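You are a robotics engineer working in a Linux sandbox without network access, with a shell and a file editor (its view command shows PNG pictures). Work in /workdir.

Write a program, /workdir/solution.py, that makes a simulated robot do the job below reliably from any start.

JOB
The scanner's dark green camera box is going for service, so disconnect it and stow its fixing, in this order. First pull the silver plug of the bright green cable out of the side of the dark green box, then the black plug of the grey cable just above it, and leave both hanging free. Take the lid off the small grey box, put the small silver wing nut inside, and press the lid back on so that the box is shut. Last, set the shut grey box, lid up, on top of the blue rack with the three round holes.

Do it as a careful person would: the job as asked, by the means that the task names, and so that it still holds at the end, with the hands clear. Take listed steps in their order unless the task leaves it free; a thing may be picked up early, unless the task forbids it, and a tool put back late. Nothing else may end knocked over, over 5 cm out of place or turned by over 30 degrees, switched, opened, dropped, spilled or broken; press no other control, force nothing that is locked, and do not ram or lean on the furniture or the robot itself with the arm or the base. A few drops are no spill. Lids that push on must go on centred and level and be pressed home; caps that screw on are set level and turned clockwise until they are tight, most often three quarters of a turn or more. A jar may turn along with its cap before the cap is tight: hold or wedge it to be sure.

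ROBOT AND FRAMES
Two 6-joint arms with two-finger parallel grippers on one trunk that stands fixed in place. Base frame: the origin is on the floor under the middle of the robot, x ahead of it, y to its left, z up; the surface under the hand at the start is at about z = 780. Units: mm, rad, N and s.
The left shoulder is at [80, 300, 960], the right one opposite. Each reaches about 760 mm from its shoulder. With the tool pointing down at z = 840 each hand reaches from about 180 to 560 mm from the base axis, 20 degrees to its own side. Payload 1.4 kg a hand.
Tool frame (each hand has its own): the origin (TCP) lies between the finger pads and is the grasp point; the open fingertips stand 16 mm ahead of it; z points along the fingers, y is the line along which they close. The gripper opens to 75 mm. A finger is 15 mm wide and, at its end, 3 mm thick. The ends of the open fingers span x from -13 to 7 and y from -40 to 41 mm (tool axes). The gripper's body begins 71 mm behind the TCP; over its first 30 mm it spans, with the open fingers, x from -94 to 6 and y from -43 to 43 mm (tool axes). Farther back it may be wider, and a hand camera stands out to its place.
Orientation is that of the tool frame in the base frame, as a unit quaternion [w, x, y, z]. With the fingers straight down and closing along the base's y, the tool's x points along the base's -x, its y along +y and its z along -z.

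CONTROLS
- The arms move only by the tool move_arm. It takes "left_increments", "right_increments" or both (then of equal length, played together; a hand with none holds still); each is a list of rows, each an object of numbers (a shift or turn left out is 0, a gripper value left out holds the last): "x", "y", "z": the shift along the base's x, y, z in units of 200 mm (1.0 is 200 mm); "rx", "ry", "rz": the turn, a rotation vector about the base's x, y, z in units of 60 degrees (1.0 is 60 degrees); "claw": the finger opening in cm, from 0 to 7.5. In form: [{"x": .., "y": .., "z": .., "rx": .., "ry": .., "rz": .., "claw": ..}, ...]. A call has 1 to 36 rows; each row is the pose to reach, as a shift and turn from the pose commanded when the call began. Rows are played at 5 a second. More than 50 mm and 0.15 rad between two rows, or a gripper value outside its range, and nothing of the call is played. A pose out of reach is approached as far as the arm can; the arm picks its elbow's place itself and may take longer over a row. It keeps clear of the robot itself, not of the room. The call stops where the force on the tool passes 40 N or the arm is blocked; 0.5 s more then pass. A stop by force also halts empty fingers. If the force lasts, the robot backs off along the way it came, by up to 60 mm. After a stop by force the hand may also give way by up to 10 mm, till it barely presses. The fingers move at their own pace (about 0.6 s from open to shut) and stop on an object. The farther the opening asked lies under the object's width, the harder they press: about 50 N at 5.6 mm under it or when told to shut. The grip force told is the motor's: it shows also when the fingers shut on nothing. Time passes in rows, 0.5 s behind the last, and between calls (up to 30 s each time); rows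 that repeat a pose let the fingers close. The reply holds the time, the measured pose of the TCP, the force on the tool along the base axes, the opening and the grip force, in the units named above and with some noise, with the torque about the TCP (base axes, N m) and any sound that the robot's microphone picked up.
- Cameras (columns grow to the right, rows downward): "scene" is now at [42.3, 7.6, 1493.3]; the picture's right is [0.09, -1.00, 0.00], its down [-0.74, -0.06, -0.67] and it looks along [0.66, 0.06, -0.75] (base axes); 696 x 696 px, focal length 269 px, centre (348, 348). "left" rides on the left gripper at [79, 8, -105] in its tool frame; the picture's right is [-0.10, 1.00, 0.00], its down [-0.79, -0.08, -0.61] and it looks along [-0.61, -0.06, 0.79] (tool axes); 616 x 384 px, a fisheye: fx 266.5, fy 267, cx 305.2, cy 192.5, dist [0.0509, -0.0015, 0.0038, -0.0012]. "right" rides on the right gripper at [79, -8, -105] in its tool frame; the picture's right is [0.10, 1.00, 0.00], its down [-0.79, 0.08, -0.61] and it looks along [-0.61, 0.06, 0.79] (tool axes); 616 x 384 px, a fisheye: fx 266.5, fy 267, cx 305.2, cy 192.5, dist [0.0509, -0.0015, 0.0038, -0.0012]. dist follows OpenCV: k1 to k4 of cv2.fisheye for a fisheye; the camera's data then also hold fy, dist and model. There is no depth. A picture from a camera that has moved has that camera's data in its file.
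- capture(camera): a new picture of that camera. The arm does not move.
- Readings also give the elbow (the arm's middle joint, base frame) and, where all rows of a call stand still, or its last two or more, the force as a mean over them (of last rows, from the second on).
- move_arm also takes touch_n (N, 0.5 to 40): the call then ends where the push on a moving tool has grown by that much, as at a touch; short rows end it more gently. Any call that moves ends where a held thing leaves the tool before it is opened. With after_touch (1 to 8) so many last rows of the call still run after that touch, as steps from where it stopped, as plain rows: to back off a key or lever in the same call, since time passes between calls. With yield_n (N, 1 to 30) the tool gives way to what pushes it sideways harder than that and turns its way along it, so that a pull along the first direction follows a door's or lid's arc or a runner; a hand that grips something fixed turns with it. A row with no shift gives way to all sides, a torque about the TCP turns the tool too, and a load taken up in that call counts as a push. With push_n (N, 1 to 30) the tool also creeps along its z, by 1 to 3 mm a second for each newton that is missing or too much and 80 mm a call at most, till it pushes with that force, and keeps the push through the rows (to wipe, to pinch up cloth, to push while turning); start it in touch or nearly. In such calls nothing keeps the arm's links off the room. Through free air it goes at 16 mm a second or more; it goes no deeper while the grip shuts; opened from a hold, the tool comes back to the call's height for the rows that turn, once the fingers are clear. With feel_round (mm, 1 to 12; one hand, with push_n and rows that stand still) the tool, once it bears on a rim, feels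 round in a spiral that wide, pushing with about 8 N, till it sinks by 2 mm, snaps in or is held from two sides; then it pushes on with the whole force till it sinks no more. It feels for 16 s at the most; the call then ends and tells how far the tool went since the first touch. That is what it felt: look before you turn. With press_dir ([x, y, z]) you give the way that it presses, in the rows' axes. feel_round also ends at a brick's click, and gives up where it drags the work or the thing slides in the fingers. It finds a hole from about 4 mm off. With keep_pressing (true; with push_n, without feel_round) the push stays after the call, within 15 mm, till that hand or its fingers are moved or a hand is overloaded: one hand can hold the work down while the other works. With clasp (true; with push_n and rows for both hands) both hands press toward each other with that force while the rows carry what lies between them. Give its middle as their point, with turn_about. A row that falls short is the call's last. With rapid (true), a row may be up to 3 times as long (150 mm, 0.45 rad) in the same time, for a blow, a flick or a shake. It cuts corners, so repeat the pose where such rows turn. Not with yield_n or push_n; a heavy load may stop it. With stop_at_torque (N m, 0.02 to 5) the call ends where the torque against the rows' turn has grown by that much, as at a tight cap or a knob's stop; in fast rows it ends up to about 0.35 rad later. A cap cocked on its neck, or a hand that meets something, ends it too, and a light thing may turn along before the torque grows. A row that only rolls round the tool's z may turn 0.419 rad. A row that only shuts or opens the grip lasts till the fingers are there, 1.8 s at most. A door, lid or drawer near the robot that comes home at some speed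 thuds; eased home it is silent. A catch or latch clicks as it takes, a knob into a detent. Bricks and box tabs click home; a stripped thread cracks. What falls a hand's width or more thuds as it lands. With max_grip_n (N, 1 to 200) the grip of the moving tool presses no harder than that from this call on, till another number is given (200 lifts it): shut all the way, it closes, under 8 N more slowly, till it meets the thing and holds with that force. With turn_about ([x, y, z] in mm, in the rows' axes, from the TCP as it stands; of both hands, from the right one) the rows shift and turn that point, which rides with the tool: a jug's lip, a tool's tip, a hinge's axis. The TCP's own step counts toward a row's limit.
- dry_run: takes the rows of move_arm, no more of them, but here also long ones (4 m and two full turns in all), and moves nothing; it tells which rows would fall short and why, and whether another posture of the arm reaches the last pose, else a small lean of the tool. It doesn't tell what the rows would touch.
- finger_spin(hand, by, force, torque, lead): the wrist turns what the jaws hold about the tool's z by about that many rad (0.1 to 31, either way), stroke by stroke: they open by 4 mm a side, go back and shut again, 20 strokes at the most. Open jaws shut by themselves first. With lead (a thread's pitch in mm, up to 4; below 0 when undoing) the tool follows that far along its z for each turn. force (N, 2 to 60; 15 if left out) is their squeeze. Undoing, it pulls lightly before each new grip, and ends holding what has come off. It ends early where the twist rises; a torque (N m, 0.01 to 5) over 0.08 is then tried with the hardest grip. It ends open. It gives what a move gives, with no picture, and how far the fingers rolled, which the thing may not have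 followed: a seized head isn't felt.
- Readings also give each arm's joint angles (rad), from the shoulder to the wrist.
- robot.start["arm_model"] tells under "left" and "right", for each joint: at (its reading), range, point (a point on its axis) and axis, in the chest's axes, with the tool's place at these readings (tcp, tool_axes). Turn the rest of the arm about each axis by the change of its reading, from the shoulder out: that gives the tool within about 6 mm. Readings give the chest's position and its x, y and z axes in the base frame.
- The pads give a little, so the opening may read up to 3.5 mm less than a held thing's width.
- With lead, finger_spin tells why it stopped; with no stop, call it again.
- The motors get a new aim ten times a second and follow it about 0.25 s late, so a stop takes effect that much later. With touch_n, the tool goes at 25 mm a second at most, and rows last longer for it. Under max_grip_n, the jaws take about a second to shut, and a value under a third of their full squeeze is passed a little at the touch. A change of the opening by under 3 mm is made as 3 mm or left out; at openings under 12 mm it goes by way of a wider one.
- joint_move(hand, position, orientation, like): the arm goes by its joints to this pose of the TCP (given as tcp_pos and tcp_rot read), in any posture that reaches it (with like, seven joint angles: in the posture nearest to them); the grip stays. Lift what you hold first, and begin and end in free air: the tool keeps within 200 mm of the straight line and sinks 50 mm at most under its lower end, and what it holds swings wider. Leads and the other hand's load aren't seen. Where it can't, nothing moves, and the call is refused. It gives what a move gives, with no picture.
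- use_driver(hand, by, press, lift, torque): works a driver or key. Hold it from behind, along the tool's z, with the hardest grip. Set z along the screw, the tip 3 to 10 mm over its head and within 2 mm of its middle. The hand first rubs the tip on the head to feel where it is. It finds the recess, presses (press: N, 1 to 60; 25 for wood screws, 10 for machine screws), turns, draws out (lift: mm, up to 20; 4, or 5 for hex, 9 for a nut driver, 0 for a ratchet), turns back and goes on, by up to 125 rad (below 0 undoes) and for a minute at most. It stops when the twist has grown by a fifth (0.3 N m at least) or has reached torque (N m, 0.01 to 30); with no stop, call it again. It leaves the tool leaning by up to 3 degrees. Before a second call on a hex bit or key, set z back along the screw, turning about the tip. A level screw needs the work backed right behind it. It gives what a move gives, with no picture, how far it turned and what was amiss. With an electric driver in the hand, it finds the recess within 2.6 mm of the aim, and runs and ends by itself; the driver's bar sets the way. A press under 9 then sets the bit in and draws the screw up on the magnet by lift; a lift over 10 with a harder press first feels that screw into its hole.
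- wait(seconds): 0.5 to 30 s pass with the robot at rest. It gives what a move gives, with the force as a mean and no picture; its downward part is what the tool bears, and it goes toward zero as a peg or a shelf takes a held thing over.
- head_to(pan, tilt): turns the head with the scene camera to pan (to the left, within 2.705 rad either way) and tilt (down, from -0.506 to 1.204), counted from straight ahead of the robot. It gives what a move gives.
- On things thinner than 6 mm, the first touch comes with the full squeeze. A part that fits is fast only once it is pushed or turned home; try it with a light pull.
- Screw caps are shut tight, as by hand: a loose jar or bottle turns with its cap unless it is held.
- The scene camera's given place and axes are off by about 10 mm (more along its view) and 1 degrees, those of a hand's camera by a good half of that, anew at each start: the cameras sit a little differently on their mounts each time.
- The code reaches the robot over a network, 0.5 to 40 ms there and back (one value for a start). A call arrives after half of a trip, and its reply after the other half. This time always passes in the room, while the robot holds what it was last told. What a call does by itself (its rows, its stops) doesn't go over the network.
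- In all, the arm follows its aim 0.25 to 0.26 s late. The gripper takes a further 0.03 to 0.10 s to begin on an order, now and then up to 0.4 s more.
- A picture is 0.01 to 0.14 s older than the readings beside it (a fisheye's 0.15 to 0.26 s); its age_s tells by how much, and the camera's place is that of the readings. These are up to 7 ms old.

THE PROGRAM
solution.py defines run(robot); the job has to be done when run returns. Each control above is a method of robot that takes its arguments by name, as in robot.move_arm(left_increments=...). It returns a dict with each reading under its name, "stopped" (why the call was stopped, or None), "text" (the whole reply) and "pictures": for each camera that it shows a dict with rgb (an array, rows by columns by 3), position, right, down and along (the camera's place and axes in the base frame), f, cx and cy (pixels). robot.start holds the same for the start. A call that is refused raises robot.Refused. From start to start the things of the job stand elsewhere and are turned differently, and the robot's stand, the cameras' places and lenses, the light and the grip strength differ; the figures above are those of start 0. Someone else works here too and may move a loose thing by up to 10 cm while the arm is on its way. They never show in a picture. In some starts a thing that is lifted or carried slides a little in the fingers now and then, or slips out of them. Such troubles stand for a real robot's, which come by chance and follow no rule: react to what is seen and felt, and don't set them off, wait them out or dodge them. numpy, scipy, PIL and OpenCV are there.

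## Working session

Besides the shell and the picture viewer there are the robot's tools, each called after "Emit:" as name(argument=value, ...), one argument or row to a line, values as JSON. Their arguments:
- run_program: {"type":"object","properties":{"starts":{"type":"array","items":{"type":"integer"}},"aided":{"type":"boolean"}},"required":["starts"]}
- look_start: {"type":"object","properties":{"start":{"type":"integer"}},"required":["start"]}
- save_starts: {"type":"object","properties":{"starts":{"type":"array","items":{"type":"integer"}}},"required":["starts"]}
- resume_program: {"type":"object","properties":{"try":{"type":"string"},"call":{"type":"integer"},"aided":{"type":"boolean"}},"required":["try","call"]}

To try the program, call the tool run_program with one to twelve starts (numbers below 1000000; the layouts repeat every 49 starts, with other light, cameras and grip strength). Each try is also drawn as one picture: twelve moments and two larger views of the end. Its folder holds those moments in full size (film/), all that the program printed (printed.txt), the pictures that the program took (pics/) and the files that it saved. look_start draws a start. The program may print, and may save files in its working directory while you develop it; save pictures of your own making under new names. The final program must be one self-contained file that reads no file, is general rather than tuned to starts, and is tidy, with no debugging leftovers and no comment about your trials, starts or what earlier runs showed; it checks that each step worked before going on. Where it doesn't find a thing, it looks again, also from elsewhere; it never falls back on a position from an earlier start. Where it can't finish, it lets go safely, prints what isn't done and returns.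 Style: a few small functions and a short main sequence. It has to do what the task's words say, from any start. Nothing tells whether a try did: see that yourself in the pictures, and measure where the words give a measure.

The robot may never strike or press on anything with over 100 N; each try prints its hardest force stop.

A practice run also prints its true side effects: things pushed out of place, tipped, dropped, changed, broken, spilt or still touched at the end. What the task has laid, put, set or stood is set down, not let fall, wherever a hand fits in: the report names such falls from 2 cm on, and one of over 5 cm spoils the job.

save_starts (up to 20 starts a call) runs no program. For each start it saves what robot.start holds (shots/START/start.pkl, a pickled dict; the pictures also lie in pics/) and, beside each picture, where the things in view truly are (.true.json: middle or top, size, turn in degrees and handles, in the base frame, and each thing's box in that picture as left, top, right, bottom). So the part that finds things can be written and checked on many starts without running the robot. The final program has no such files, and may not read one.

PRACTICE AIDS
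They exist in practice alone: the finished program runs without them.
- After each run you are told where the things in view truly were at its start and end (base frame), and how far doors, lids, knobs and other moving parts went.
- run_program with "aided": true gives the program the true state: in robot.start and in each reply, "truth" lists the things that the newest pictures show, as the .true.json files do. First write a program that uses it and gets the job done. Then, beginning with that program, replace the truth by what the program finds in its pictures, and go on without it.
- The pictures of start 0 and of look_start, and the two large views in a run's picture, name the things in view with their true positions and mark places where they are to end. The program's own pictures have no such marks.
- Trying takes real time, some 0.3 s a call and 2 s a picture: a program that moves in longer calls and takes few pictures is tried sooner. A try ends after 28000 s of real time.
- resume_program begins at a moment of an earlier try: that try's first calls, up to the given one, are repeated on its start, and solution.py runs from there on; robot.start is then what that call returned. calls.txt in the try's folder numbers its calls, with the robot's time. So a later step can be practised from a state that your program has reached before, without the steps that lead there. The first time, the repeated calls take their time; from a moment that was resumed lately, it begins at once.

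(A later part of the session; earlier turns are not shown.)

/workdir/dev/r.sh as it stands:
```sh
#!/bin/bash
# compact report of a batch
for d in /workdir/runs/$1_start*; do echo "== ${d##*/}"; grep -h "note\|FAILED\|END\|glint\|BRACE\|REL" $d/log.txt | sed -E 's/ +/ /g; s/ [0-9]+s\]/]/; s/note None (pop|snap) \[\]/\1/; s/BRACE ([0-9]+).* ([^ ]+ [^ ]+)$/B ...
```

```bash
cd /workdir; dev/r.sh 048
```

```text
== 048_start10
[13] pop [29] pop [80] pop [85] BRACE 5 5,0,-3,-4,-0, 46,-0,-20,-40,6, [113] spk 0.12  [159] spk 0.68  [192] REL [ 0. -0. -0.] [196] snap [253] END cpu 44 
== 048_start12
[15] pop [36] pop [89] pop [94] BRACE 6 7,-3,-3,-5,3, 48,-15,-25,-41,18, [120] spk 0.11  [163] spk 0.65  [195] REL [ 1. -0. 0.] [214] REL [1. 1. 1.] [218] snap [285] END cpu 57 
== 048_start14
[12] pop [27] pop [85] pop [90] BRACE 6 -3,-2,-1,2,2, -45,-12,-24,40,11, [114] spk 0.17  [154] spk 0.65  [189] REL [ 1. -3. 3.] [212] REL [3. 0. 2.] [216] snap [282] END cpu 27 
== 048_start16
[14] pop [30] pop [85] pop [90] BRACE 6 -4,-4,-3,2,2, -36,-15,-22,34,10, [117] spk 0.04  [157] spk 0.19  [157] F('the wing nut is not in the box yet') ['stow_nut'] [173] spk 0.15  [185] spk 0.17  [225] spk 0.64  [257] REL [ 1. -0. 1.] [261] snap [323] END cpu 53 
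== 048_start5
[12] pop [29] pop [87] pop [92] BRACE 4 -5,-5,-9,3,2, 11,-8,-14,-10,3, [118] spk 0.05  [161] spk 0.07  [161] F('the wing nut is not in the box yet') ['stow_nut'] [177] spk 0.13  [189] spk 0.10  [236] spk 0.55  [268] REL [1. 0. 3.] [288] REL [5. 1. 6.] [313] REL [11. 6. 12.] [337] REL [14. 6. 14.] [367] note None thud [] [388] F('the box, its lid or the rack is not to be seen') ['shelve_box', 'shelved', 'survey'] [406] F('the box, its lid or the rack is not to be seen') ['shelve_box', 'shelved', 'survey'] [424] F('the box, its lid or the rack is not to be seen') ['shelve_box', 'shelved', 'survey'] [442] F('the box, its lid or the rack is not to be seen') ['shelve_box', 'shelved', 'survey'] [460] F('the box, its lid or the rack is not to be seen') ['shelve_box', 'shelved', 'survey'] [461] END cpu 131 
== 048_start6
[13] pop [31] pop [94] pop [99] BRACE 6 3,-1,-2,-2,2, 44,-14,-24,-40,11, [125] spk 0.26  [170] spk 0.11  [170] F('the wing nut is not in the box yet') ['stow_nut'] [186] spk 0.11  [198] spk 0.09  [246] spk 0.48  [278] REL [1. 0. 1.] [282] snap [340] F('the box does not stand well on the rack') ['shelve_box'] [385] END cpu 117 
== 048_start7
[12] pop [27] pop [83] pop [88] BRACE 6 5,-1,-4,-5,0, 66,-8,-30,-57,9, [114] spk 0.12  [156] spk 0.59  [183] REL [-0. 0. 1.] [186] snap [246] END cpu 51 
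== 048_start9
[14] pop [30] pop [78] pop [79] note None None ['left hand out of reach, approa'] [80] note None None ['left hand out of reach, approa'] [81] note None None ['left hand out of reach, approa'] [82] note None None ['left hand out of reach, approa'] [83] BRACE 1 26,-9,-6,-20,5, [125] spk 0.11  [197] spk 0.78  [245] REL [5. 3. 0.] [271] REL [5. 3. 0.] [297] REL [5. 3. 1.] [319] REL [6. 2. 1.] [345] REL [5. 1. 1.] [361] F('the lid did not go home') ['shut_box'] [362] F(' 6 (left hand): FORCE') ['let_go', 'release', 'move', 'play'] [436] REL [ 6. 1. -0.] [458] REL [5. 3. 0.] [480] REL [ 3. 3. -0.] [502] REL [5. 2. 1.] [524] REL [7. 2. 3.] [536] F('the lid did not go home') ['shut_box'] [603] REL [ 4. 3. -0.] [625] REL [4. 2. 1.] [648] REL [ 3. 1. -1.] [670] REL [4. 1. 1.] [696] REL [ 4. 2. -0.] [708] F('the lid did not go home') ['shut_box'] [773] REL [ 3. 1. -0.] [796] REL [3. 1. 0.] [819] REL [3. 3. 1.] [841] REL [ 2. 1. -0.] [864] REL [ 1. 2. -1.] [876] F('the lid did not go home') ['shut_box'] [935] REL [2. 1. 0.] [958] REL [1. 1. 0.] [981] REL [ 2. 2. -0.] [985] snap [1035] F(' 7 (right hand): the held thing left the tool') ['shelve_box', 'travel', 'move', 'play'] [1092] END cpu 131 
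```

```bash
cd /workdir && wc -l src/*.py && cat src/a_base.py src/b_arm.py
```

```text
   83 src/a_base.py
  160 src/b_arm.py
  177 src/c_vision.py
   71 src/d_shapes.py
   69 src/e_hand.py
  121 src/f_table.py
   85 src/g_scene.py
   72 src/h_moves.py
   39 src/i_plugs.py
  226 src/j_box.py
   38 src/k_run.py
 1141 total
"""Unplugs the scanner's camera box, shuts the wing nut in the grey box and sets that on the rack.

Lengths are in mm, forces in N and angles in degrees (joint angles in rad). Poses are 4 x 4
matrices in the base frame.
"""
import itertools
from contextlib import suppress

import cv2
import numpy as np
from numpy.linalg import inv, norm
from scipy.ndimage import map_coordinates
from scipy.optimize import least_squares
from scipy.spatial import cKDTree
from scipy.spatial.transform import Rotation

UP = np.array([0.0, 0.0, 1.0])
TABLE = 780.0


class Failed(Exception):
    """A step did not have its effect."""


# ---------------------------------------------------------------- geometry

def turn(x=0.0, y=0.0, z=0.0):
    return cv2.Rodrigues(np.radians([x, y, z]).astype(float))[0]


def frame(position=(0, 0, 0), rotation=np.eye(3)):
    pose = np.eye(4)
    pose[:3, 3], pose[:3, :3] = position, rotation
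    return pose


def place(pose, points):
    return np.asarray(points, float) @ pose[:3, :3].T + pose[:3, 3]


def shifted(pose, shift):
    return frame(shift) @ pose


def raised(pose, height):
    return shifted(pose, UP * height)


def unit(vectors):
    return vectors / (norm(vectors, axis=-1, keepdims=True) + 1e-12)


def bearing(vector):
    return np.degrees(np.arctan2(vector[1], vector[0]))


def upright(pose, level):
    return frame([*pose[:2, 3], level], turn(z=bearing(pose[:3, 0])))


def change(start, end):
    """Shift and rotation vector from one pose to another."""
    twist = np.degrees(cv2.Rodrigues(end[:3, :3] @ start[:3, :3].T)[0][:, 0])
    return end[:3, 3] - start[:3, 3], twist


def pointing(yaw, lean, roll=0.0):
    """Tool orientation: lean 0 points down, lean 90 points level along yaw."""
    return turn(z=yaw) @ turn(y=180 - lean) @ turn(z=roll)


def block(x, y, z, radius=0):
    """Corner points of a block given by its three ranges; its upright edges may be rounded."""
    arc = np.radians(np.arange(0, 91, 22.5))
    return np.array([[x[i] + (1 - 2 * i) * radius * (1 - np.cos(a)), y[j] + (1 - 2 * j) * radius * (1 - np.sin(a)), level]
                     for i, j, a, level in itertools.product((0, 1), (0, 1), arc, z)])


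def lattice(*ranges, step=12):
    """Points that fill a block."""
    return np.array(list(itertools.product(*(np.linspace(a, b, int(np.ceil((b - a) / step)) + 1) for a, b in ranges))))


# ---------------------------------------------------------------- arms

class Arm:
    JOINTS = [0, 1, 3, 4, 5, 6]
    FRICTION = np.array([0.003, 0.010, 0.007, 0.006, 0.005, 0.003])   # rad a joint trails its aim
    STIFFNESS = np.array([80, 80, 80, 10, 10, 10]) * 1000.0           # N mm per rad
    LONGEST = 529                                                     # from the shoulder to the wrist

    def __init__(self, robot, side):
        self.robot, self.side = robot, side
        model, chest = robot.start["arm_model"][side], np.array(robot.start["chest position"])
        self.rest, self.limits, points, axes = (
            np.array(model[key])[self.JOINTS] for key in ("at", "range", "point", "axis"))
        self.points, self.axes = points + chest, unit(axes)
        self.home = frame(model["tcp"] + chest, Rotation.from_matrix(np.transpose(model["tool_axes"])).as_matrix())
        self.wrist = place(inv(self.home), self.points[3])
        self.heading, self.reply, self.heard = np.zeros(6), robot.start, ""
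        self.forget()
        self.aim = self.told

    def forget(self, doubt=12):
        """Drops what was learnt: how far the tool and the joints truly lie from their readings and their aims."""
        self.offset, self.bias, self.sag, self.doubt = np.zeros(3), np.zeros(6), np.zeros(6), doubt
        self.read(self.reply)

    def read(self, reply):
        angles = np.array(reply[self.side + "_joint angles"])[self.JOINTS]
        self.told, self.angles = self.forward(angles)[0], angles + self.bias
        self.pose = shifted(self.forward(self.angles)[0], self.offset)
        self.width, self.reply = reply[self.side + "_grip_width"], reply
        self.heard += str(reply.get("heard", ""))

    def correct(self, truly):
        """Takes in where the tool truly is; an error in its orientation is put down to the wrist's joints."""
        for _ in range(3):
            shift, twist = change(self.pose, truly)
            wrist = np.linalg.solve(self.forward(self.angles)[1][3:, 3:], np.radians(twist))
            self.offset, self.bias = self.offset + shift, self.bias + np.r_[0, 0, 0, wrist]
            self.read(self.reply)

    def forward(self, angles):
        """Tool pose and Jacobian at the given joint angles."""
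        link, points, axes = np.eye(4), [], []
        for point, axis, angle in zip(self.points, self.axes, np.degrees(angles - self.rest)):
            points.append(place(link, point))
            axes.append(link[:3, :3] @ axis)
            rotation = turn(*axis * angle)
            link = link @ frame(point - rotation @ point, rotation)
        pose = link @ self.home
        return pose, np.hstack([np.cross(axes, pose[:3, 3] - points), axes]).T

    def solve(self, goal, slack=1.0):
        """Joint angles for a tool pose, or None if it is out of reach by more than the slack."""
        angles, scale = self.rest.copy(), np.repeat([1 / 300, 1], 3)
        angles[0] = np.radians(self.yaw_to(goal[:3, 3])) * self.axes[0, 2]
        for _ in range(25):
            pose, jacobian = self.forward(angles)
            shift, twist = change(pose, goal)
            error, jacobian = np.r_[shift - self.offset, np.radians(twist)] * scale, jacobian * scale[:, None]
            if norm(error) < 3e-4:
                return angles
            step = np.linalg.solve(jacobian.T @ jacobian + 1e-3 * np.eye(6), jacobian.T @ error)
            angles = np.clip(angles + step * min(1, 0.5 / abs(step).max()), *(self.limits + [0.02, -0.02]).T)
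        return angles if 300 * norm(error) < slack else None

    def stretch(self, pose):
        return norm(place(pose, self.wrist) - self.offset - [*self.points[0, :2], self.points[1, 2]])

    def strain(self, pose):
        """A cost that grows as the arm is stretched or cramped and as the wrist is bent aside."""
        stretch, aside = self.stretch(pose), turn(z=self.yaw_to(pose[:3, 3]))[:, 1] @ pose[:3, [0, 2]]
        if stretch > self.LONGEST:
            return np.inf
        return 100 / max(min(self.LONGEST + 5 - stretch, stretch - 170), 2) + 5 * aside @ aside

    def reaches(self, pose):
        """Whether the arm gets to a pose with its elbow bent and with the hand clear of its own shoulder."""
        clear = norm(place(pose, PALM)[:, :2] - self.offset[:2] - self.points[0, :2], axis=1).min() > 100
        return clear and self.stretch(pose) < self.LONGEST and self.solve(pose) is not None

    def within_reach(self, pose):
        """The pose, moved toward or away from the shoulder as far as the arm's reach demands."""
        outward = turn(z=self.yaw_to(pose[:3, 3]))[:, 0]
        for distance in sorted(range(-300, 200, 10), key=abs):
            if self.reaches(shifted(pose, outward * distance)):
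                return shifted(pose, outward * distance)
        raise Failed(f"a pose is out of the {self.side} arm's reach")

    def distance_to(self, pose):
        return norm(pose[:2, 3] - self.points[0, :2])

    def yaw_to(self, point):
        return bearing(point[:2] - self.points[0, :2])

    def swung(self, yaw):
        """The motion of turning the whole arm about its shoulder."""
        return frame(self.points[0], turn(z=yaw)) @ frame(-self.points[0])

    def between(self, start, end, part):
        """The pose at a part of the way from one to another, on an arc round the shoulder."""
        swing = self.yaw_to(end[:3, 3]) - self.yaw_to(start[:3, 3])
        shift, twist = change(start, self.swung(-swing) @ end)
        return self.swung(swing * part) @ frame(start[:3, 3] + shift * part, turn(*twist * part) @ start[:3, :3])

    def aim_for(self, goal, force=(0, 0, 0), at=None):
        """The command that brings the tool to a pose against friction and exerts a force there or at a point."""
        angles = self.solve(goal, 12)
        if angles is None:
            raise Failed(f"a pose is out of the {self.side} arm's reach")
        torque = np.zeros(3) if at is None else np.cross(at - goal[:3, 3], force)
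        angles = angles + self.forward(angles)[1].T @ np.r_[force, torque] / self.STIFFNESS
        self.heading = np.where(abs(angles - self.angles) > 0.0015, np.sign(angles - self.angles), self.heading)
        return self.forward(angles - self.bias + self.heading * self.FRICTION + self.sag)[0]

    def move(self, goal, step=40, force=(0, 0, 0)):
        play({self: self.aim_for(goal, force)}, step)

    def reach(self, goal, step=40, within=3.0):
        """Goes to a pose in free air and corrects until the readings agree with it."""
        for _ in range(5):
            self.move(goal, step)
            self.sag = np.clip(self.sag + 0.5 * (self.solve(goal, 12) - self.angles), -0.04, 0.04)
            shift, twist = change(self.pose, goal)
            if max(norm(shift), norm(twist)) < within:
                return

    def lower(self, goal, beyond=5):
        """Comes straight down to a pose, aiming a little beyond it so as to touch."""
        self.reach(raised(goal, 10), 8, 1.5)
        self.move(raised(goal, -beyond), 4)

    def fold(self, yaw):
        """Draws the hand in above the table and turns the arm to a yaw."""
        for angle in (self.yaw_to(self.pose[:3, 3]), yaw):
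            self.move(self.swung(angle) @ frame([*self.points[0, :2] + [290, 0], 1000], pointing(0, 30)))

    def grip(self, opening):
        play({self: self.aim}, claw=opening / 10)
        return self.width


def play(aims, step=40, **claw):
    """Moves one or both arms to new aims, by about a step in each row."""
    paces = [change(arm.between(arm.aim, aim, part), arm.between(arm.aim, aim, part + 0.1))
             for arm, aim in aims.items() for part in (0, 0.9)]
    count = int(10 * max(max(norm(shift) / step, norm(twist) / min(7, step / 2)) for shift, twist in paces)) + 1
    ways = {arm: [arm.between(arm.aim, aim, row / count) for row in range(1, count + 1)] for arm, aim in aims.items()}
    for first in range(0, count, 36):
        rows = {}
        for arm, way in ways.items():
            steps = [np.concatenate(change(arm.aim, pose)) / np.repeat([200, 60], 3) for pose in way[first:first + 36]]
            rows[arm.side + "_increments"] = [dict(zip(("x", "y", "z", "rx", "ry", "rz"), row.tolist()), **claw) for row in steps]
        reply = arm.robot.move_arm(**rows)
        for arm, way in ways.items():
            arm.read(reply)
            arm.aim = arm.told if reply["stopped"] else way[:first + 36][-1]
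        if reply["stopped"]:
            raise Failed(f"a move was stopped: {reply['stopped']}")
```

```bash
cd /workdir && cat src/c_vision.py src/d_shapes.py src/e_hand.py
```

```text
# ---------------------------------------------------------------- pictures

class View:
    """A picture with its camera."""

    def __init__(self, picture, pose=None):
        axes = np.column_stack([picture[key] for key in ("right", "down", "along")])
        self.pose = frame(picture["position"], Rotation.from_matrix(axes).as_matrix()) if pose is None else pose
        self.focal = np.array([picture["f"], picture.get("fy", picture["f"])])
        self.centre = np.array([picture["cx"], picture["cy"]])
        self.angles = np.linspace(0, 1.5, 1500)
        self.radii = (self.angles * np.polyval([*picture["dist"][::-1], 1], self.angles ** 2)
                      if "dist" in picture else np.tan(self.angles))
        self.rgb = np.asarray(picture["rgb"], np.float32)
        smooth = cv2.GaussianBlur(self.rgb, (0, 0), 0.8) + 5
        grey = smooth.mean(2)
        cast = np.median((smooth / grey[..., None])[grey > np.median(grey)], 0)
        red, green, blue = (smooth / cast).transpose(2, 0, 1)
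        self.channels = {"tone": grey / (np.median(grey) + 15), "green": 3 * (green - red) / (green + red)}
        self.colours = {"green": (green > 1.15 * red) & (blue < 1.25 * green),
                        "blue": (green > 1.3 * red) & (blue > 1.3 * green) & (blue - green < 3.5 * (green - red)),
                        "red": red > 1.5 * green}

    def without(self, *bodies):
        """Blanks the pixels that some convex bodies cover, so that they carry no edges."""
        for channel in self.channels.values():
            channel[filled(channel.shape, map(self.project, bodies), 2)] = np.nan
        return self

    def project(self, points):
        local = place(inv(self.pose), points)
        aside = np.hypot(local[..., 0], local[..., 1]) + 1e-9
        radius = np.interp(np.arctan2(aside, local[..., 2]), self.angles, self.radii)
        return local[..., :2] * (radius / aside)[..., None] * self.focal + self.centre

    def rays(self, pixels):
        flat = (np.asarray(pixels, float) - self.centre) / self.focal
        angle = np.interp(norm(flat, axis=-1, keepdims=True), self.radii, self.angles)
        return np.concatenate([unit(flat) * np.sin(angle), np.cos(angle)], -1) @ self.pose[:3, :3].T

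    def hit(self, pixels, level):
        """Where the rays of the pixels meet a level plane."""
        rays, eye = self.rays(pixels), self.pose[:3, 3]
        return eye + rays * (level - eye[2]) / rays[..., 2:]

    def drawn(self, edges):
        """Pixels and inward normals of edge pieces."""
        ends = self.project(edges)
        along = unit(ends[..., 1, :] - ends[..., 0, :])
        return ends[..., 0, :], along[..., ::-1] * [1, -1]

    def contrast(self, channel, pixels, across):
        return sample(self.channels[channel], pixels + across) - sample(self.channels[channel], pixels - across)


def sample(image, pixels):
    return map_coordinates(image, [pixels[..., 1], pixels[..., 0]], order=1, cval=np.nan)


def filled(size, pixel_sets, margin=0):
    """Mask of the convex hulls of some sets of pixels."""
    mask = np.zeros(size, np.uint8)
    for pixels in pixel_sets:
        cv2.fillConvexPoly(mask, cv2.convexHull(np.round(pixels).astype(np.int32)), 1)
    return cv2.dilate(mask, np.ones((2 * margin + 1,) * 2)) > 0


def blobs(mask, least):
    """Pixels of each patch of the mask with at least so many, largest first."""
    _, labels, stats, _ = cv2.connectedComponentsWithStats(np.uint8(mask))
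    return [np.argwhere(labels == label)[:, ::-1] for label in 1 + np.argsort(-stats[1:, 4]) if stats[label, 4] >= least]


def pieces(corners, spacing):
    """Short edge pieces spread evenly along a chain of corners."""
    length = np.r_[0, np.cumsum(norm(np.diff(corners, axis=0), axis=1))]
    marks = np.arange(spacing / 2, length[-1] - 0.1, spacing)[:, None] + [0, 0.1]
    return np.stack([np.interp(marks, length, column) for column in np.transpose(corners)], -1)


class Shape:
    """Convex parts, front ones first, each brighter (1), darker (-1) or either (0) than what is around it."""

    def __init__(self, channel, spacing, *parts):
        self.channel, self.spacing, self.parts = channel, spacing, parts

    def edges(self, eye):
        side = unit(np.cross(eye, [0.3, 0.9, 0.1]))
        axes = np.column_stack([side, np.cross(side, unit(eye)), -unit(eye)])

        def flat(points):
            local = (points - eye) @ axes
            return np.float32(local[:, :2] / local[:, 2:] * norm(eye))

        edges, signs, fronts = [], [], []
        for points, sign in self.parts:
            rim = points[cv2.convexHull(flat(points), clockwise=True, returnPoints=False)[:, 0]]
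            part = pieces(np.vstack([rim, rim[:1]]), self.spacing)
            for piece, spot in zip(part, flat(part[:, 0]).tolist()):
                if all(cv2.pointPolygonTest(front, spot, True) < -1 for front in fronts):
                    edges.append(piece)
                    signs.append(sign)
            fronts.append(flat(rim))
        return np.array(edges), np.array(signs)


class Outline:
    """Open chains of corners with the dark side on their left."""
    channel = "tone"

    def __init__(self, chains):
        self.pieces = np.concatenate([pieces(chain, 2) for chain in chains])

    def edges(self, eye):
        return self.pieces, np.ones(len(self.pieces))


def nudged(pose, offset):
    return pose @ frame(offset[:3], turn(*offset[3:]))


def signed(contrast, signs):
    return np.nan_to_num(np.where(signs, contrast * signs, abs(contrast)))


def search(view, shape, guess, spread, random):
    """Offset from the guess at which the shape's outline has most contrast, by narrowing random search."""
    offsets, leader = random.normal(size=(1200, 6)) * spread, np.zeros(6)
    for width in (6, 5, 4, 3, 3, 2, 2, 1.5, 1.5):
        edges, signs = shape.edges(place(inv(nudged(guess, leader)), view.pose[:3, 3]))
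        rotations = Rotation.from_rotvec(offsets[:, 3:], degrees=True).as_matrix()
        moved = edges[::2] @ rotations.transpose(0, 2, 1)[:, None] + offsets[:, None, None, :3]
        pixels, inward = view.drawn(place(guess, moved))
        contrast = signed(view.contrast(shape.channel, pixels, inward * width), signs[::2])
        score = np.tanh(contrast / 0.15).mean(1) - 0.002 * ((offsets / spread) ** 2).sum(1)
        elite = offsets[np.argsort(-score)[:30]]
        leader = elite[0]
        offsets = np.vstack([elite, np.repeat(elite[:15], 20, 0) + random.multivariate_normal(
            np.zeros(6), np.cov(elite.T) / 3, 300)])
    return leader


def refine(view, shape, guess, spread, offset):
    """Draws a shape's outline onto the edges next to it."""
    for span in (4, 3, 2):
        edges, signs = shape.edges(place(inv(nudged(guess, offset)), view.pose[:3, 3]))
        pixels, inward = view.drawn(place(nudged(guess, offset), edges))
        steps = np.arange(-span, span + 0.1, 0.25)[:, None]
        raw = view.contrast(shape.channel, pixels + steps[..., None] * inward, inward)
        contrast = signed(raw, signs)
        peaks = contrast[1:-1] * (contrast[1:-1] >= np.maximum(contrast[2:], contrast[:-2]))
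        nearest = np.argmax(peaks * np.exp(-0.5 * (steps[1:-1] / span) ** 2), 0)
        weight = np.clip(peaks[nearest, np.arange(len(edges))] / 0.04 - 0.5, 0, 1)
        targets = pixels + steps[1:-1][nearest] * inward

        def misses(offset):
            return ((view.project(place(nudged(guess, offset), edges[:, 0])) - targets) * inward).sum(1)

        offset = least_squares(lambda x: np.r_[weight * np.arctan(misses(x) * 3 / span), x / spread],
                               offset, x_scale=spread, max_nfev=15).x
    matched = (abs(misses(offset)) < 1) & (weight > 0)
    return nudged(guess, offset), matched.sum() / max(np.isfinite(raw).all(0).sum(), len(edges) / 2)


def fit(view, shape, guess, spread):
    """Pose of a shape near a guess, and the share of its visible outline that lies on edges."""
    spread, random = np.array(spread, float), np.random.default_rng(0)
    fits = [refine(view, shape, guess, spread, np.zeros(6))]
    while len(fits) < 5 and best(fits)[1] < 0.8:
        fits.append(refine(view, shape, guess, spread, search(view, shape, guess, spread, random)))
    return best(fits)


def best(fits):
    return max(fits, key=lambda found: found[1], default=(None, 0.0))


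# ---------------------------------------------------------------- what the things look like

class Thing:
    """A thing: the level of its frame on the table, the room it takes up, its outline from near and
    from afar, and the share of that outline that has to be seen."""

    def __init__(self, name, level, bulk, shape=None, distant=None, proof=0.48):
        self.name, self.level, self.bulk = name, level, np.vstack(bulk)
        self.shape, self.distant, self.proof = shape, distant or shape, proof


def slab(x, y, z, radius=0):
    """A part of the scanner's head, which is tipped back on its stand."""
    return block(x, z, y, radius)[:, [0, 2, 1]] @ HEAD_TIP.T


def disc(x, radius):
    return block((x - radius, x + radius), (-radius, radius), (0, 0), radius)


def rim(margin):
    return block((-55 - margin, 55 + margin), (-37.5 - margin, 37.5 + margin), (0, 0), 8 + margin / 4)


# The scanner's frame sits in the silver plug, with x into the socket and z up.
HEAD_TIP = turn(y=1) @ turn(x=-11)
SCANNER = Shape("green", 6,
                (slab((58, 138), (-36.5, -36.5), (-67, 103), 7), -1),
                (np.vstack([slab((39, 233), (-31.5, 34), (-91, 126), 13), slab((44, 228), (-36.5, 34), (-86, 121), 8),
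                            slab((263, 263), (-31.5, 34), (-51, 86))]), 1))
SCANNER_BULK = np.vstack([lattice((20, 265), (-37, 170), (-91, 130), step=20) @ HEAD_TIP.T,
                          lattice((30, 245), (20, 190), (-200, -91), step=20), lattice((85, 190), (60, 170), (-446, -200), step=20)])
# Where each plug is gripped, and the way from there to where its short cable lets it hang.
PLUGS = {"silver": (HEAD_TIP @ [-2, 0, 0], [-16, 20, -35]), "black": (HEAD_TIP @ [4, 0, 43], [-22, 20, -12])}

# The frames of the box and of its lid sit in the middle of the rim, with x along the handle.
RIM = TABLE + 45
PLATE = block((-57, 57), (-39.5, 39.5), (2.5, 2.5))
HANDLE = block((-4, 4), (5.3, 19.7), (-24.2, 24.2), 1.5)[:, [2, 0, 1]]
WALLS = block((-55, 55), (-37.5, 37.5), (-44.5, 0), 8)
LID = Thing("lid", TABLE, [HANDLE[::5], lattice((-57, 57), (-40, 40), (0, 0))],
            Shape("tone", 3, (HANDLE, 0), (PLATE, 1)), Shape("tone", 3, (PLATE, 1)), proof=0.6)
SHUT_BOX = Thing("box", RIM, [LID.bulk, lattice((-55, 55), (-38, 38), (-45, -12))],
                 *(Shape("tone", 3, *lid.parts, (WALLS, 0)) for lid in (LID.shape, LID.distant)))
OPEN_BOX = Thing("open box", RIM, [pieces(np.array([[55, 38, z], [-55, 38, z], [-55, -38, z]]) * [side, side, 1], 6)[:, 0]
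                                   for z in range(0, -45, -8) for side in (1, -1)],
                 *(Shape("tone", 3, (rim(inner), -1), (rim(outer), 1), (WALLS * [1, 1, 1.04], 0)) for inner, outer in ((-2.5, 0), (-4, 1))))
NUT = Thing("wing nut", TABLE, [lattice((-19, 19), (-6, 6), (0, 19))])

# The rack's frame sits in the middle of its top plate; the webs between the holes can bear the box.
SHELF = 46
RACK = Thing("rack", TABLE + SHELF, [lattice((-190, 190), (-67, 67), (-SHELF, 0)), *(lattice((x, x + 8), (-45, 45), (0, 55)) for x in (-190, 182))],
             Shape("green", 6, *((disc(x, 54), -1) for x in (-122, 0, 122)), (block((-189.5, 189.5), (-67, 67), (-1, 0)), 1)), proof=0.35)
WEBS = (-61, 61)

# Outlines of the left hand's open fingers as its camera sees them, in the tool frame.
FINGERS = (np.array([[7.1, -61.7, -61.1], [7.8, -61, -55.2], [7.6, -55.9, -42.6], [7.6, -44.3, -15], [7.3, -39.2, 12.3],
                     [7.7, -36.6, 11.9], [2.6, -37.1, 13.3], [-4, -36.9, 12.6], [-18.8, -37.2, -4], [-40.5, -38.7, -28.6]]),
           np.array([[-46.3, 39.3, -32.5], [-18.4, 37.3, -1.2], [-4.8, 37.2, 13.4], [4.7, 37.4, 15], [7.7, 37.9, 11.9],
                     [7.5, 39.3, 11.9], [6.9, 45, -14.9], [6.6, 60.1, -52.8], [6.8, 60.1, -68.3]]))


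# The gripper's body, the wrist and the camera.
PALM = np.vstack([lattice((-94, 6), (-60, 60), (-100, -71), step=30), lattice((-90, 0), (-40, 40), (-275, -125), step=40),
                  lattice((64, 94), (-23, 23), (-120, -90), step=25)])


def gripper(opening=75):
    """The room that a hand takes up."""
    outlines = [pieces(finger - [0, np.sign(finger[0, 1]) * (75 - opening) / 2, 0], 8)[:, 0] for finger in FINGERS]
    return np.vstack([PALM, *outlines])
# ---------------------------------------------------------------- hands

class Hand(Arm):
    """An arm with its load and its camera, whose place on the gripper is found from the open fingers in its picture."""

    def __init__(self, robot, side):
        super().__init__(robot, side)
        self.sign = 1 if side == "left" else -1
        self.fingers = [finger[::self.sign] * [1, self.sign, 1] for finger in FINGERS]
        self.load, self.held = None, np.eye(4)
        picture = robot.start["pictures"][side]
        self.mount = inv(self.pose) @ View(picture).pose
        self.camera, self.certainty = self.mount, 0.0
        self.calibrate(picture)

    def calibrate(self, picture):
        fingers, certainty = fit(View(picture, self.mount), Outline(self.fingers), np.eye(4), (5, 5, 5, 0.5, 0.5, 0.5))
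        if certainty > self.certainty:
            self.camera, self.certainty = inv(fingers) @ self.mount, certainty

    def look(self):
        """A new view, in which the fingers are blanked."""
        self.read(self.robot.wait(seconds=0.5))
        picture = self.robot.capture(camera=self.side)["pictures"][self.side]
        if self.width > 74.5 and self.certainty < 0.9:
            self.calibrate(picture)
        fingers = [finger - [0, np.sign(finger[0, 1]) * (75 - self.width) / 2, 0] for finger in self.fingers]
        return View(picture, self.pose @ self.camera).without(*(place(self.pose, finger) for finger in fingers))

    def sight(self, thing, pose, shape=None):
        """Looks at a thing that should have the given pose, and learns from it where the hand truly is."""
        view = self.look()
        if self.load:
            view.without(place(self.pose @ self.held, self.load.bulk))
        seen, quality = fit(view, shape or thing.shape, pose, np.repeat([1, 1 / 3], 3) * self.doubt)
        shift, twist = change(pose, seen)
        if quality < thing.proof or norm(shift) > 4.5 * self.doubt or norm(twist) > 1.2 * self.doubt:
            raise Failed(f"the {thing.name} is not where it was seen")
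        self.correct(pose @ inv(seen) @ self.pose)
        self.doubt, view.pose = 8, self.pose @ self.camera
        return view

    def close_on(self, thing, held, widths):
        if not widths[0] < self.grip(0) < widths[1]:
            raise Failed(f"the fingers missed the {thing.name}")
        self.load, self.held = thing, held

    def check_load(self):
        if self.width < 1:
            raise Failed(f"the {self.load.name} slipped from the fingers")

    def look_past_lid(self):
        """Sees how the lid lies in the fingers now; gives the view with the lid blanked."""
        view = self.look()
        self.check_load()
        seen, quality = fit(view, LID.shape, self.pose @ self.held, (3,) * 6)
        if quality > 0.55:
            self.held = inv(self.pose) @ seen
        return view.without(place(self.pose @ self.held, PLATE))

    def release(self, opening=75):
        """Eases off, opens the fingers and draws them out; near the table the hand then rises."""
        self.move(self.pose)
        self.grip(opening)
        self.load, back = None, self.pose @ frame([0, 0, -30])
        for pose in (back, raised(back, 40) if back[2, 3] < TABLE + 250 else back @ frame([0, 0, -30])):
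            self.move(self.within_reach(pose), 12)
```

```bash
cd /workdir && cat src/f_table.py src/g_scene.py src/h_moves.py
```

```text
# ---------------------------------------------------------------- finding things

class Surface:
    """The table in a view: where it is bare, its outline, and each pixel's tone against the table's."""

    def __init__(self, view, seeds):
        tone = np.log(np.nan_to_num(view.channels["tone"], nan=1e-3)).astype(np.float32)
        even = cv2.morphologyEx(tone, cv2.MORPH_GRADIENT, np.ones((3, 3))) < 0.1
        even &= ~view.colours["blue"] & ~view.colours["red"] & np.isfinite(view.channels["tone"])
        labels = cv2.connectedComponents(cv2.erode(np.uint8(even), np.ones((3, 3))), connectivity=4)[1]
        votes = np.bincount(map_coordinates(labels, view.project(seeds).T[::-1], order=0), minlength=2)
        self.view, self.middle, self.bare = view, seeds.mean(0), labels == 1 + np.argmax(votes[1:])
        self.whole = filled(self.bare.shape, [np.argwhere(self.bare)[:, ::-1]])
        self.tone = tone - cv2.blur(tone * self.bare, (91, 91)) / (cv2.blur(np.float32(self.bare), (91, 91)) + 1e-6)

    def beside(self, poses):
        """Mask of the table without the things that have been found."""
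        return self.whole & ~filled(self.whole.shape, [self.view.project(place(poses[thing], thing.bulk)) for thing in poses], 3)

    def guesses(self, thing, found):
        colours = self.view.colours
        mask = colours["blue"] if thing is RACK else self.whole & (self.tone > 0.22) & ~colours["red"] & ~colours["blue"]
        for patch in blobs(cv2.morphologyEx(np.uint8(mask), cv2.MORPH_CLOSE, np.ones((3, 3))), 100):
            level = standing(thing, frame(self.view.hit(patch.mean(0), thing.level + SHELF)), found)[2, 3]
            guess, size = footprint(self.view.hit(patch, level))
            if 0.5 < size / np.ptp(thing.bulk[:, 0]) < 2.5 and norm(guess[:3, 3] - self.middle) < 750:
                yield from (guess @ frame(rotation=turn(z=angle)) for angle in ((0,) if thing is RACK else (0, 90)))

    def locate(self, things, known):
        """Poses of all the things, or None; each is first sought where it is known to have been."""
        found = {}
        for thing in things:
            fits, spread = [], np.ptp(thing.bulk[:, 0]) / 10
            last = [standing(thing, known[thing], found)] if thing in known else []
            for guess in itertools.chain(last, self.guesses(thing, found)):
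                pose, quality = fit(self.view, thing.distant, guess, (spread, spread, 1, 0.5, 0.5, 10))
                if LID not in found or norm(change(pose, found[LID])[0][:2]) > 70:
                    fits.append((pose, quality))
                if best(fits)[1] > 0.8:
                    break
            pose, quality = best(fits)
            if quality < thing.proof + 0.1:
                return None
            found[thing] = standing(thing, pose, found)
        return found

    def others(self, found):
        """What else is on the table: poses of the specks that may be the nut, and points over the larger patches."""
        specks, clutter = [], [np.empty((0, 3))]
        rest = cv2.morphologyEx(np.uint8(self.beside(found) & ~self.bare), cv2.MORPH_OPEN, np.ones((5, 5)))
        for patch in sorted(blobs(rest, 20), key=lambda patch: -np.ptp(sample(self.tone, patch))):
            tones, (pose, size) = sample(self.tone, patch), footprint(self.view.hit(patch, TABLE + 8))
            if np.ptp(tones) > 0.4 and size > 80:
                clutter += [self.view.hit(patch[::7], TABLE) + UP * height for height in (0, 25, 50, 70)]
            elif np.ptp(tones) > 0.35 and tones.min() < -0.12 and size > 20:
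                specks.append(upright(pose, TABLE))
        return specks + (self.hidden(found[SHUT_BOX]) if SHUT_BOX in found else []), np.vstack(clutter)

    def hidden(self, box):
        """Places behind the shut box where the nut could lie unseen."""
        points = self.view.hit(self.view.project(place(box, lattice((-60, 60), (-45, 45), (3, 3)))), TABLE)
        return [frame(point) for point in points if (abs(place(inv(box), point))[:2] > [60, 45]).any()]

    def spots(self):
        """Places on the bare table, well away from its edges."""
        points = lattice((150, 750), (-700, 700), (TABLE, TABLE), step=25)
        around = points + [[80 * turn(z=angle)[:, 0]] for angle in range(0, 360, 45)]
        inside = sample(np.float32(self.whole), self.view.project(around)) > 0.5
        return points[inside.all(0) & (sample(np.float32(self.bare), self.view.project(points)) > 0.5)]


def standing(thing, pose, found):
    """The pose set upright on what is under it: the rack or the table."""
    on_rack = RACK in found and (abs(place(inv(found[RACK]), pose[:3, 3]))[:2] < RACK.bulk.max(0)[:2]).all()
    return upright(pose, thing.level + SHELF * on_rack)


def footprint(points):
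    """Pose and length of the least rectangle round level points."""
    middle, sides, angle = cv2.minAreaRect(np.float32(points[:, :2]))
    return frame([*middle, points[0, 2]], turn(z=angle + 90 * (sides[1] > sides[0]))), max(sides)


def find_scanner(view):
    for patch in blobs(view.colours["green"], 1500):
        ray = view.rays(patch.mean(0))
        distance = np.sqrt(27000 / len(patch)) * view.focal[0] / (ray @ view.pose[:3, 2]) ** 1.5
        middles = [frame(view.pose[:3, 3] + ray * distance, turn(z=bearing(ray) - angle)) for angle in (20, 45, 70)]
        pose, quality = best(fit(view, SCANNER, middle @ frame([-125, 5, -35]), (20, 20, 15, 0.5, 0.5, 8)) for middle in middles)
        if quality > 0.55:
            return pose
    return None


def glint(view, box):
    """How much the plainest small bright spot stands out on what is seen of the open box's floor."""
    tone = np.log(cv2.GaussianBlur(view.rgb.mean(2), (0, 0), 1) + 10)
    mouth, floor = (filled(tone.shape, [view.project(place(box, ring))]) for ring in (rim(-8), rim(-7) - 40 * UP))
    spots = cv2.morphologyEx(tone, cv2.MORPH_TOPHAT, np.ones((9, 9)))
    return spots[mouth & floor & np.isfinite(view.channels["tone"])].max(initial=0)


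def find_nut(view, near, span):
    """Pose of the nut near a point, by its dark bore and the wings on either side (along x), and how plain the bore is."""
    light = np.log(cv2.GaussianBlur(view.rgb, (0, 0), 1) + 10) + 0 * view.channels["tone"][..., None]

    def at(points, colour):
        return sample(light[..., colour], view.project(points))

    def wings(yaw):
        return np.nan_to_num(abs([-0.5, 1, -0.5] @ at(bore + strips @ turn(z=yaw).T, 1))).mean()

    points = lattice((-span, span), (-span, span), (9, 9), step=1) + near
    ring = [turn(z=angle)[:, 0] for angle in range(0, 360, 45)]
    scores = np.sort(np.nan_to_num([at(points + 5 * out, 2) - at(points + 1.5 * out, 2) for out in ring]), 0)[:3].mean(0)
    scores *= unit(view.pose[:3, 3] - points)[:, 2] > 0.4
    bore = points[np.argmax(scores)]
    strips = np.array([[[side * (8 + step), y, 2.3 + 0.9 * step] for step in range(9) for side in (1, -1)] for y in (-2.4, 0, 2.4)])
    return frame(bore - 9 * UP, turn(z=max(range(0, 180, 4), key=wings))), scores.max()


# ---------------------------------------------------------------- the scene

class Scene:
    """The robot and what it knows of the things round it, in the frame of its head camera."""

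    def __init__(self, robot):
        self.robot, self.hands = robot, [Hand(robot, side) for side in ("left", "right")]
        self.scanner, self.poses, self.specks = None, {}, []
        self.clutter = self.spots = np.empty((0, 3))
        self.loose = set()   # the plugs, the lid and the nut, once they have been taken from their places

    def nearest(self, pose):
        return min(self.hands, key=lambda hand: hand.distance_to(pose))

    def other(self, hand):
        return self.hands[hand is self.hands[0]]

    def ahead(self):
        """The direction that runs across the table, away from the robot."""
        return bearing(self.scanner[:3, 0]) + 30

    def look(self, pan, tilt=0.85):
        self.robot.head_to(pan=float(np.radians(pan)), tilt=tilt)
        self.robot.wait(seconds=0.5)
        return View(self.robot.capture(camera="scene")["pictures"]["scene"])

    def parked(self, hand):
        return abs(hand.yaw_to(hand.pose[:3, 3]) - self.ahead() - 85 * hand.sign) < 5

    def park(self, *hands):
        for hand in hands or self.hands:
            if not self.parked(hand):
                hand.fold(self.ahead() + 85 * hand.sign)
            if hand.width < 74.5:
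                hand.grip(75)

    def surfaces(self):
        """The table as the head sees it past the parked arms, then as each hand sees it."""
        seeds = place(frame(self.scanner[:3, 3] * [1, 1, 0], turn(z=self.ahead())), lattice((-280, -100), (-350, 0), (TABLE, TABLE)))
        self.park()
        for pan in (0, -15):
            yield Surface(self.look(self.ahead() + pan), seeds)
        for hand in self.hands:
            hand.fold(hand.yaw_to(seeds.mean(0)) + 15 * hand.sign)
            view = hand.look()
            self.park(hand)
            yield Surface(view, seeds)

    def take_in(self, surface):
        """Notes where everything is, if the rack, the box and its lid are all to be seen."""
        found = (LID in self.loose and surface.locate((RACK, LID, OPEN_BOX), self.poses)) or surface.locate((RACK, SHUT_BOX), self.poses)
        if found:
            self.poses, self.spots, (self.specks, self.clutter) = found, surface.spots(), surface.others(found)
        return bool(found)

    def survey(self):
        if not any(self.take_in(surface) for surface in self.surfaces()):
            raise Failed("the box, its lid or the rack is not to be seen")

    def room(self, *ignored):
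        things = [place(pose, thing.bulk) for thing, pose in self.poses.items() if thing not in ignored]
        specks = [place(speck, NUT.bulk * [1, 3, 1]) for speck in self.specks if NUT not in ignored]
        return Room(np.vstack([place(self.scanner, SCANNER_BULK), self.clutter, *things, *specks]))


class Room(cKDTree):
    """Points of all that is in the way."""

    def crowding(self, pose, bulk):
        """A cost that grows as something comes close."""
        return 400 / (1 + self.query(place(pose, bulk), distance_upper_bound=80)[0].min(initial=80))

    def cheapest(self, plans, opening=75):
        """Picks among plans, each with a cost of its own, the (hand, pose) pairs it needs, and what to return for it."""
        bulk, lowest, choice = gripper(opening), np.inf, None
        for cost, stances, result in sorted(plans, key=lambda plan: plan[0]):
            for hand, pose in stances:
                cost += hand.strain(pose) + self.crowding(pose, bulk) if cost < lowest else 0
            if cost < lowest and all(hand.reaches(raised(pose, up)) for hand, pose in stances for up in (10, 0)):
                lowest, choice = cost, result
        if choice is None:
            raise Failed("it is out of reach")
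        return choice


# ---------------------------------------------------------------- handling

def handle(yaw, lean):
    """The tool's pose on the lid's handle: at its ends for yaw 90 or 270, across it for 0 or 180."""
    return frame([0, 0, 13], pointing(yaw, lean)) @ frame([0, 0, -8.5])


def travel(scene, hand, goal):
    """Takes a hand and its load to a pose, no higher than it must to pass over the things on the way."""
    if scene.parked(hand):
        hand.fold(hand.yaw_to(goal[:3, 3]))
    room, goal = scene.room(hand.load), hand.within_reach(goal)
    bulk = np.vstack([gripper(hand.width), place(hand.held, hand.load.bulk)]) if hand.load else gripper(hand.width)

    def ends(rise):
        level = max(hand.pose[2, 3], goal[2, 3]) + rise
        return [hand.within_reach(raised(pose, level - pose[2, 3] if hand.load else rise)) for pose in (hand.pose, goal)]

    def cost(rise):
        start, end = ends(rise)
        return rise / 3 + max(room.crowding(hand.between(start, end, part), bulk) for part in np.linspace(0, 1, 20))

    for pose in ends(min(range(0, 130, 15), key=cost)):
        hand.move(pose, 20 if hand.load else 40)
    hand.reach(goal, 20)


def take(scene, hand, thing, yaw, lean):
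    """Grips the lid's handle."""
    pose = scene.poses[thing]
    travel(scene, hand, raised(pose @ handle(yaw, min(lean, 30)), 60))
    hand.sight(thing, pose)
    hand.reach(hand.within_reach(raised(pose @ handle(yaw, min(lean, 40)), 30)), 20)
    hand.sight(thing, pose)
    hand.reach(raised(pose @ handle(yaw, lean), 20), 20)
    hand.reach(pose @ handle(yaw, lean), 8)
    hand.close_on(thing, inv(hand.pose) @ pose, (44, 54) if yaw % 180 else (3, 14))


def stands_open(scene, hand):
    """Holds the lid above the box's place and looks whether the box stands there, open, or has come along."""
    box = scene.poses.get(SHUT_BOX, scene.poses.get(OPEN_BOX))
    hand.reach(hand.within_reach(raised(box @ inv(hand.held), 35)), 12)
    seen, quality = fit(hand.look_past_lid(), OPEN_BOX.shape, box, (10, 10, 4, 0.05, 0.05, 5))
    if quality > (0.5 if LID in scene.loose else 0.7):
        box = upright(seen, RIM)
        hand.correct(box @ inv(seen) @ hand.pose)
        hand.load, scene.poses = LID, {RACK: scene.poses[RACK], OPEN_BOX: box, LID: box}
        scene.loose.add(LID)
        return True
    return False


def set_down(scene, hand, pose):
    """Carries the load to a pose and lowers it until it bears."""
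    travel(scene, hand, raised(pose @ inv(hand.held), 25))
    hand.check_load()
    hand.lower(pose @ inv(hand.held))
    scene.poses[hand.load] = pose


def let_go(scene):
    """After a mishap: empty hands draw back, and what is still held is put back where it was."""
    for hand in sorted(scene.hands, key=lambda hand: bool(hand.load)):
        if hand.load and hand.grip(0) > 1:
            set_down(scene, hand, scene.poses[hand.load])
        if not scene.parked(hand):
            hand.release(min(hand.width + 25, 75))
        hand.forget()
        scene.park(hand)
```

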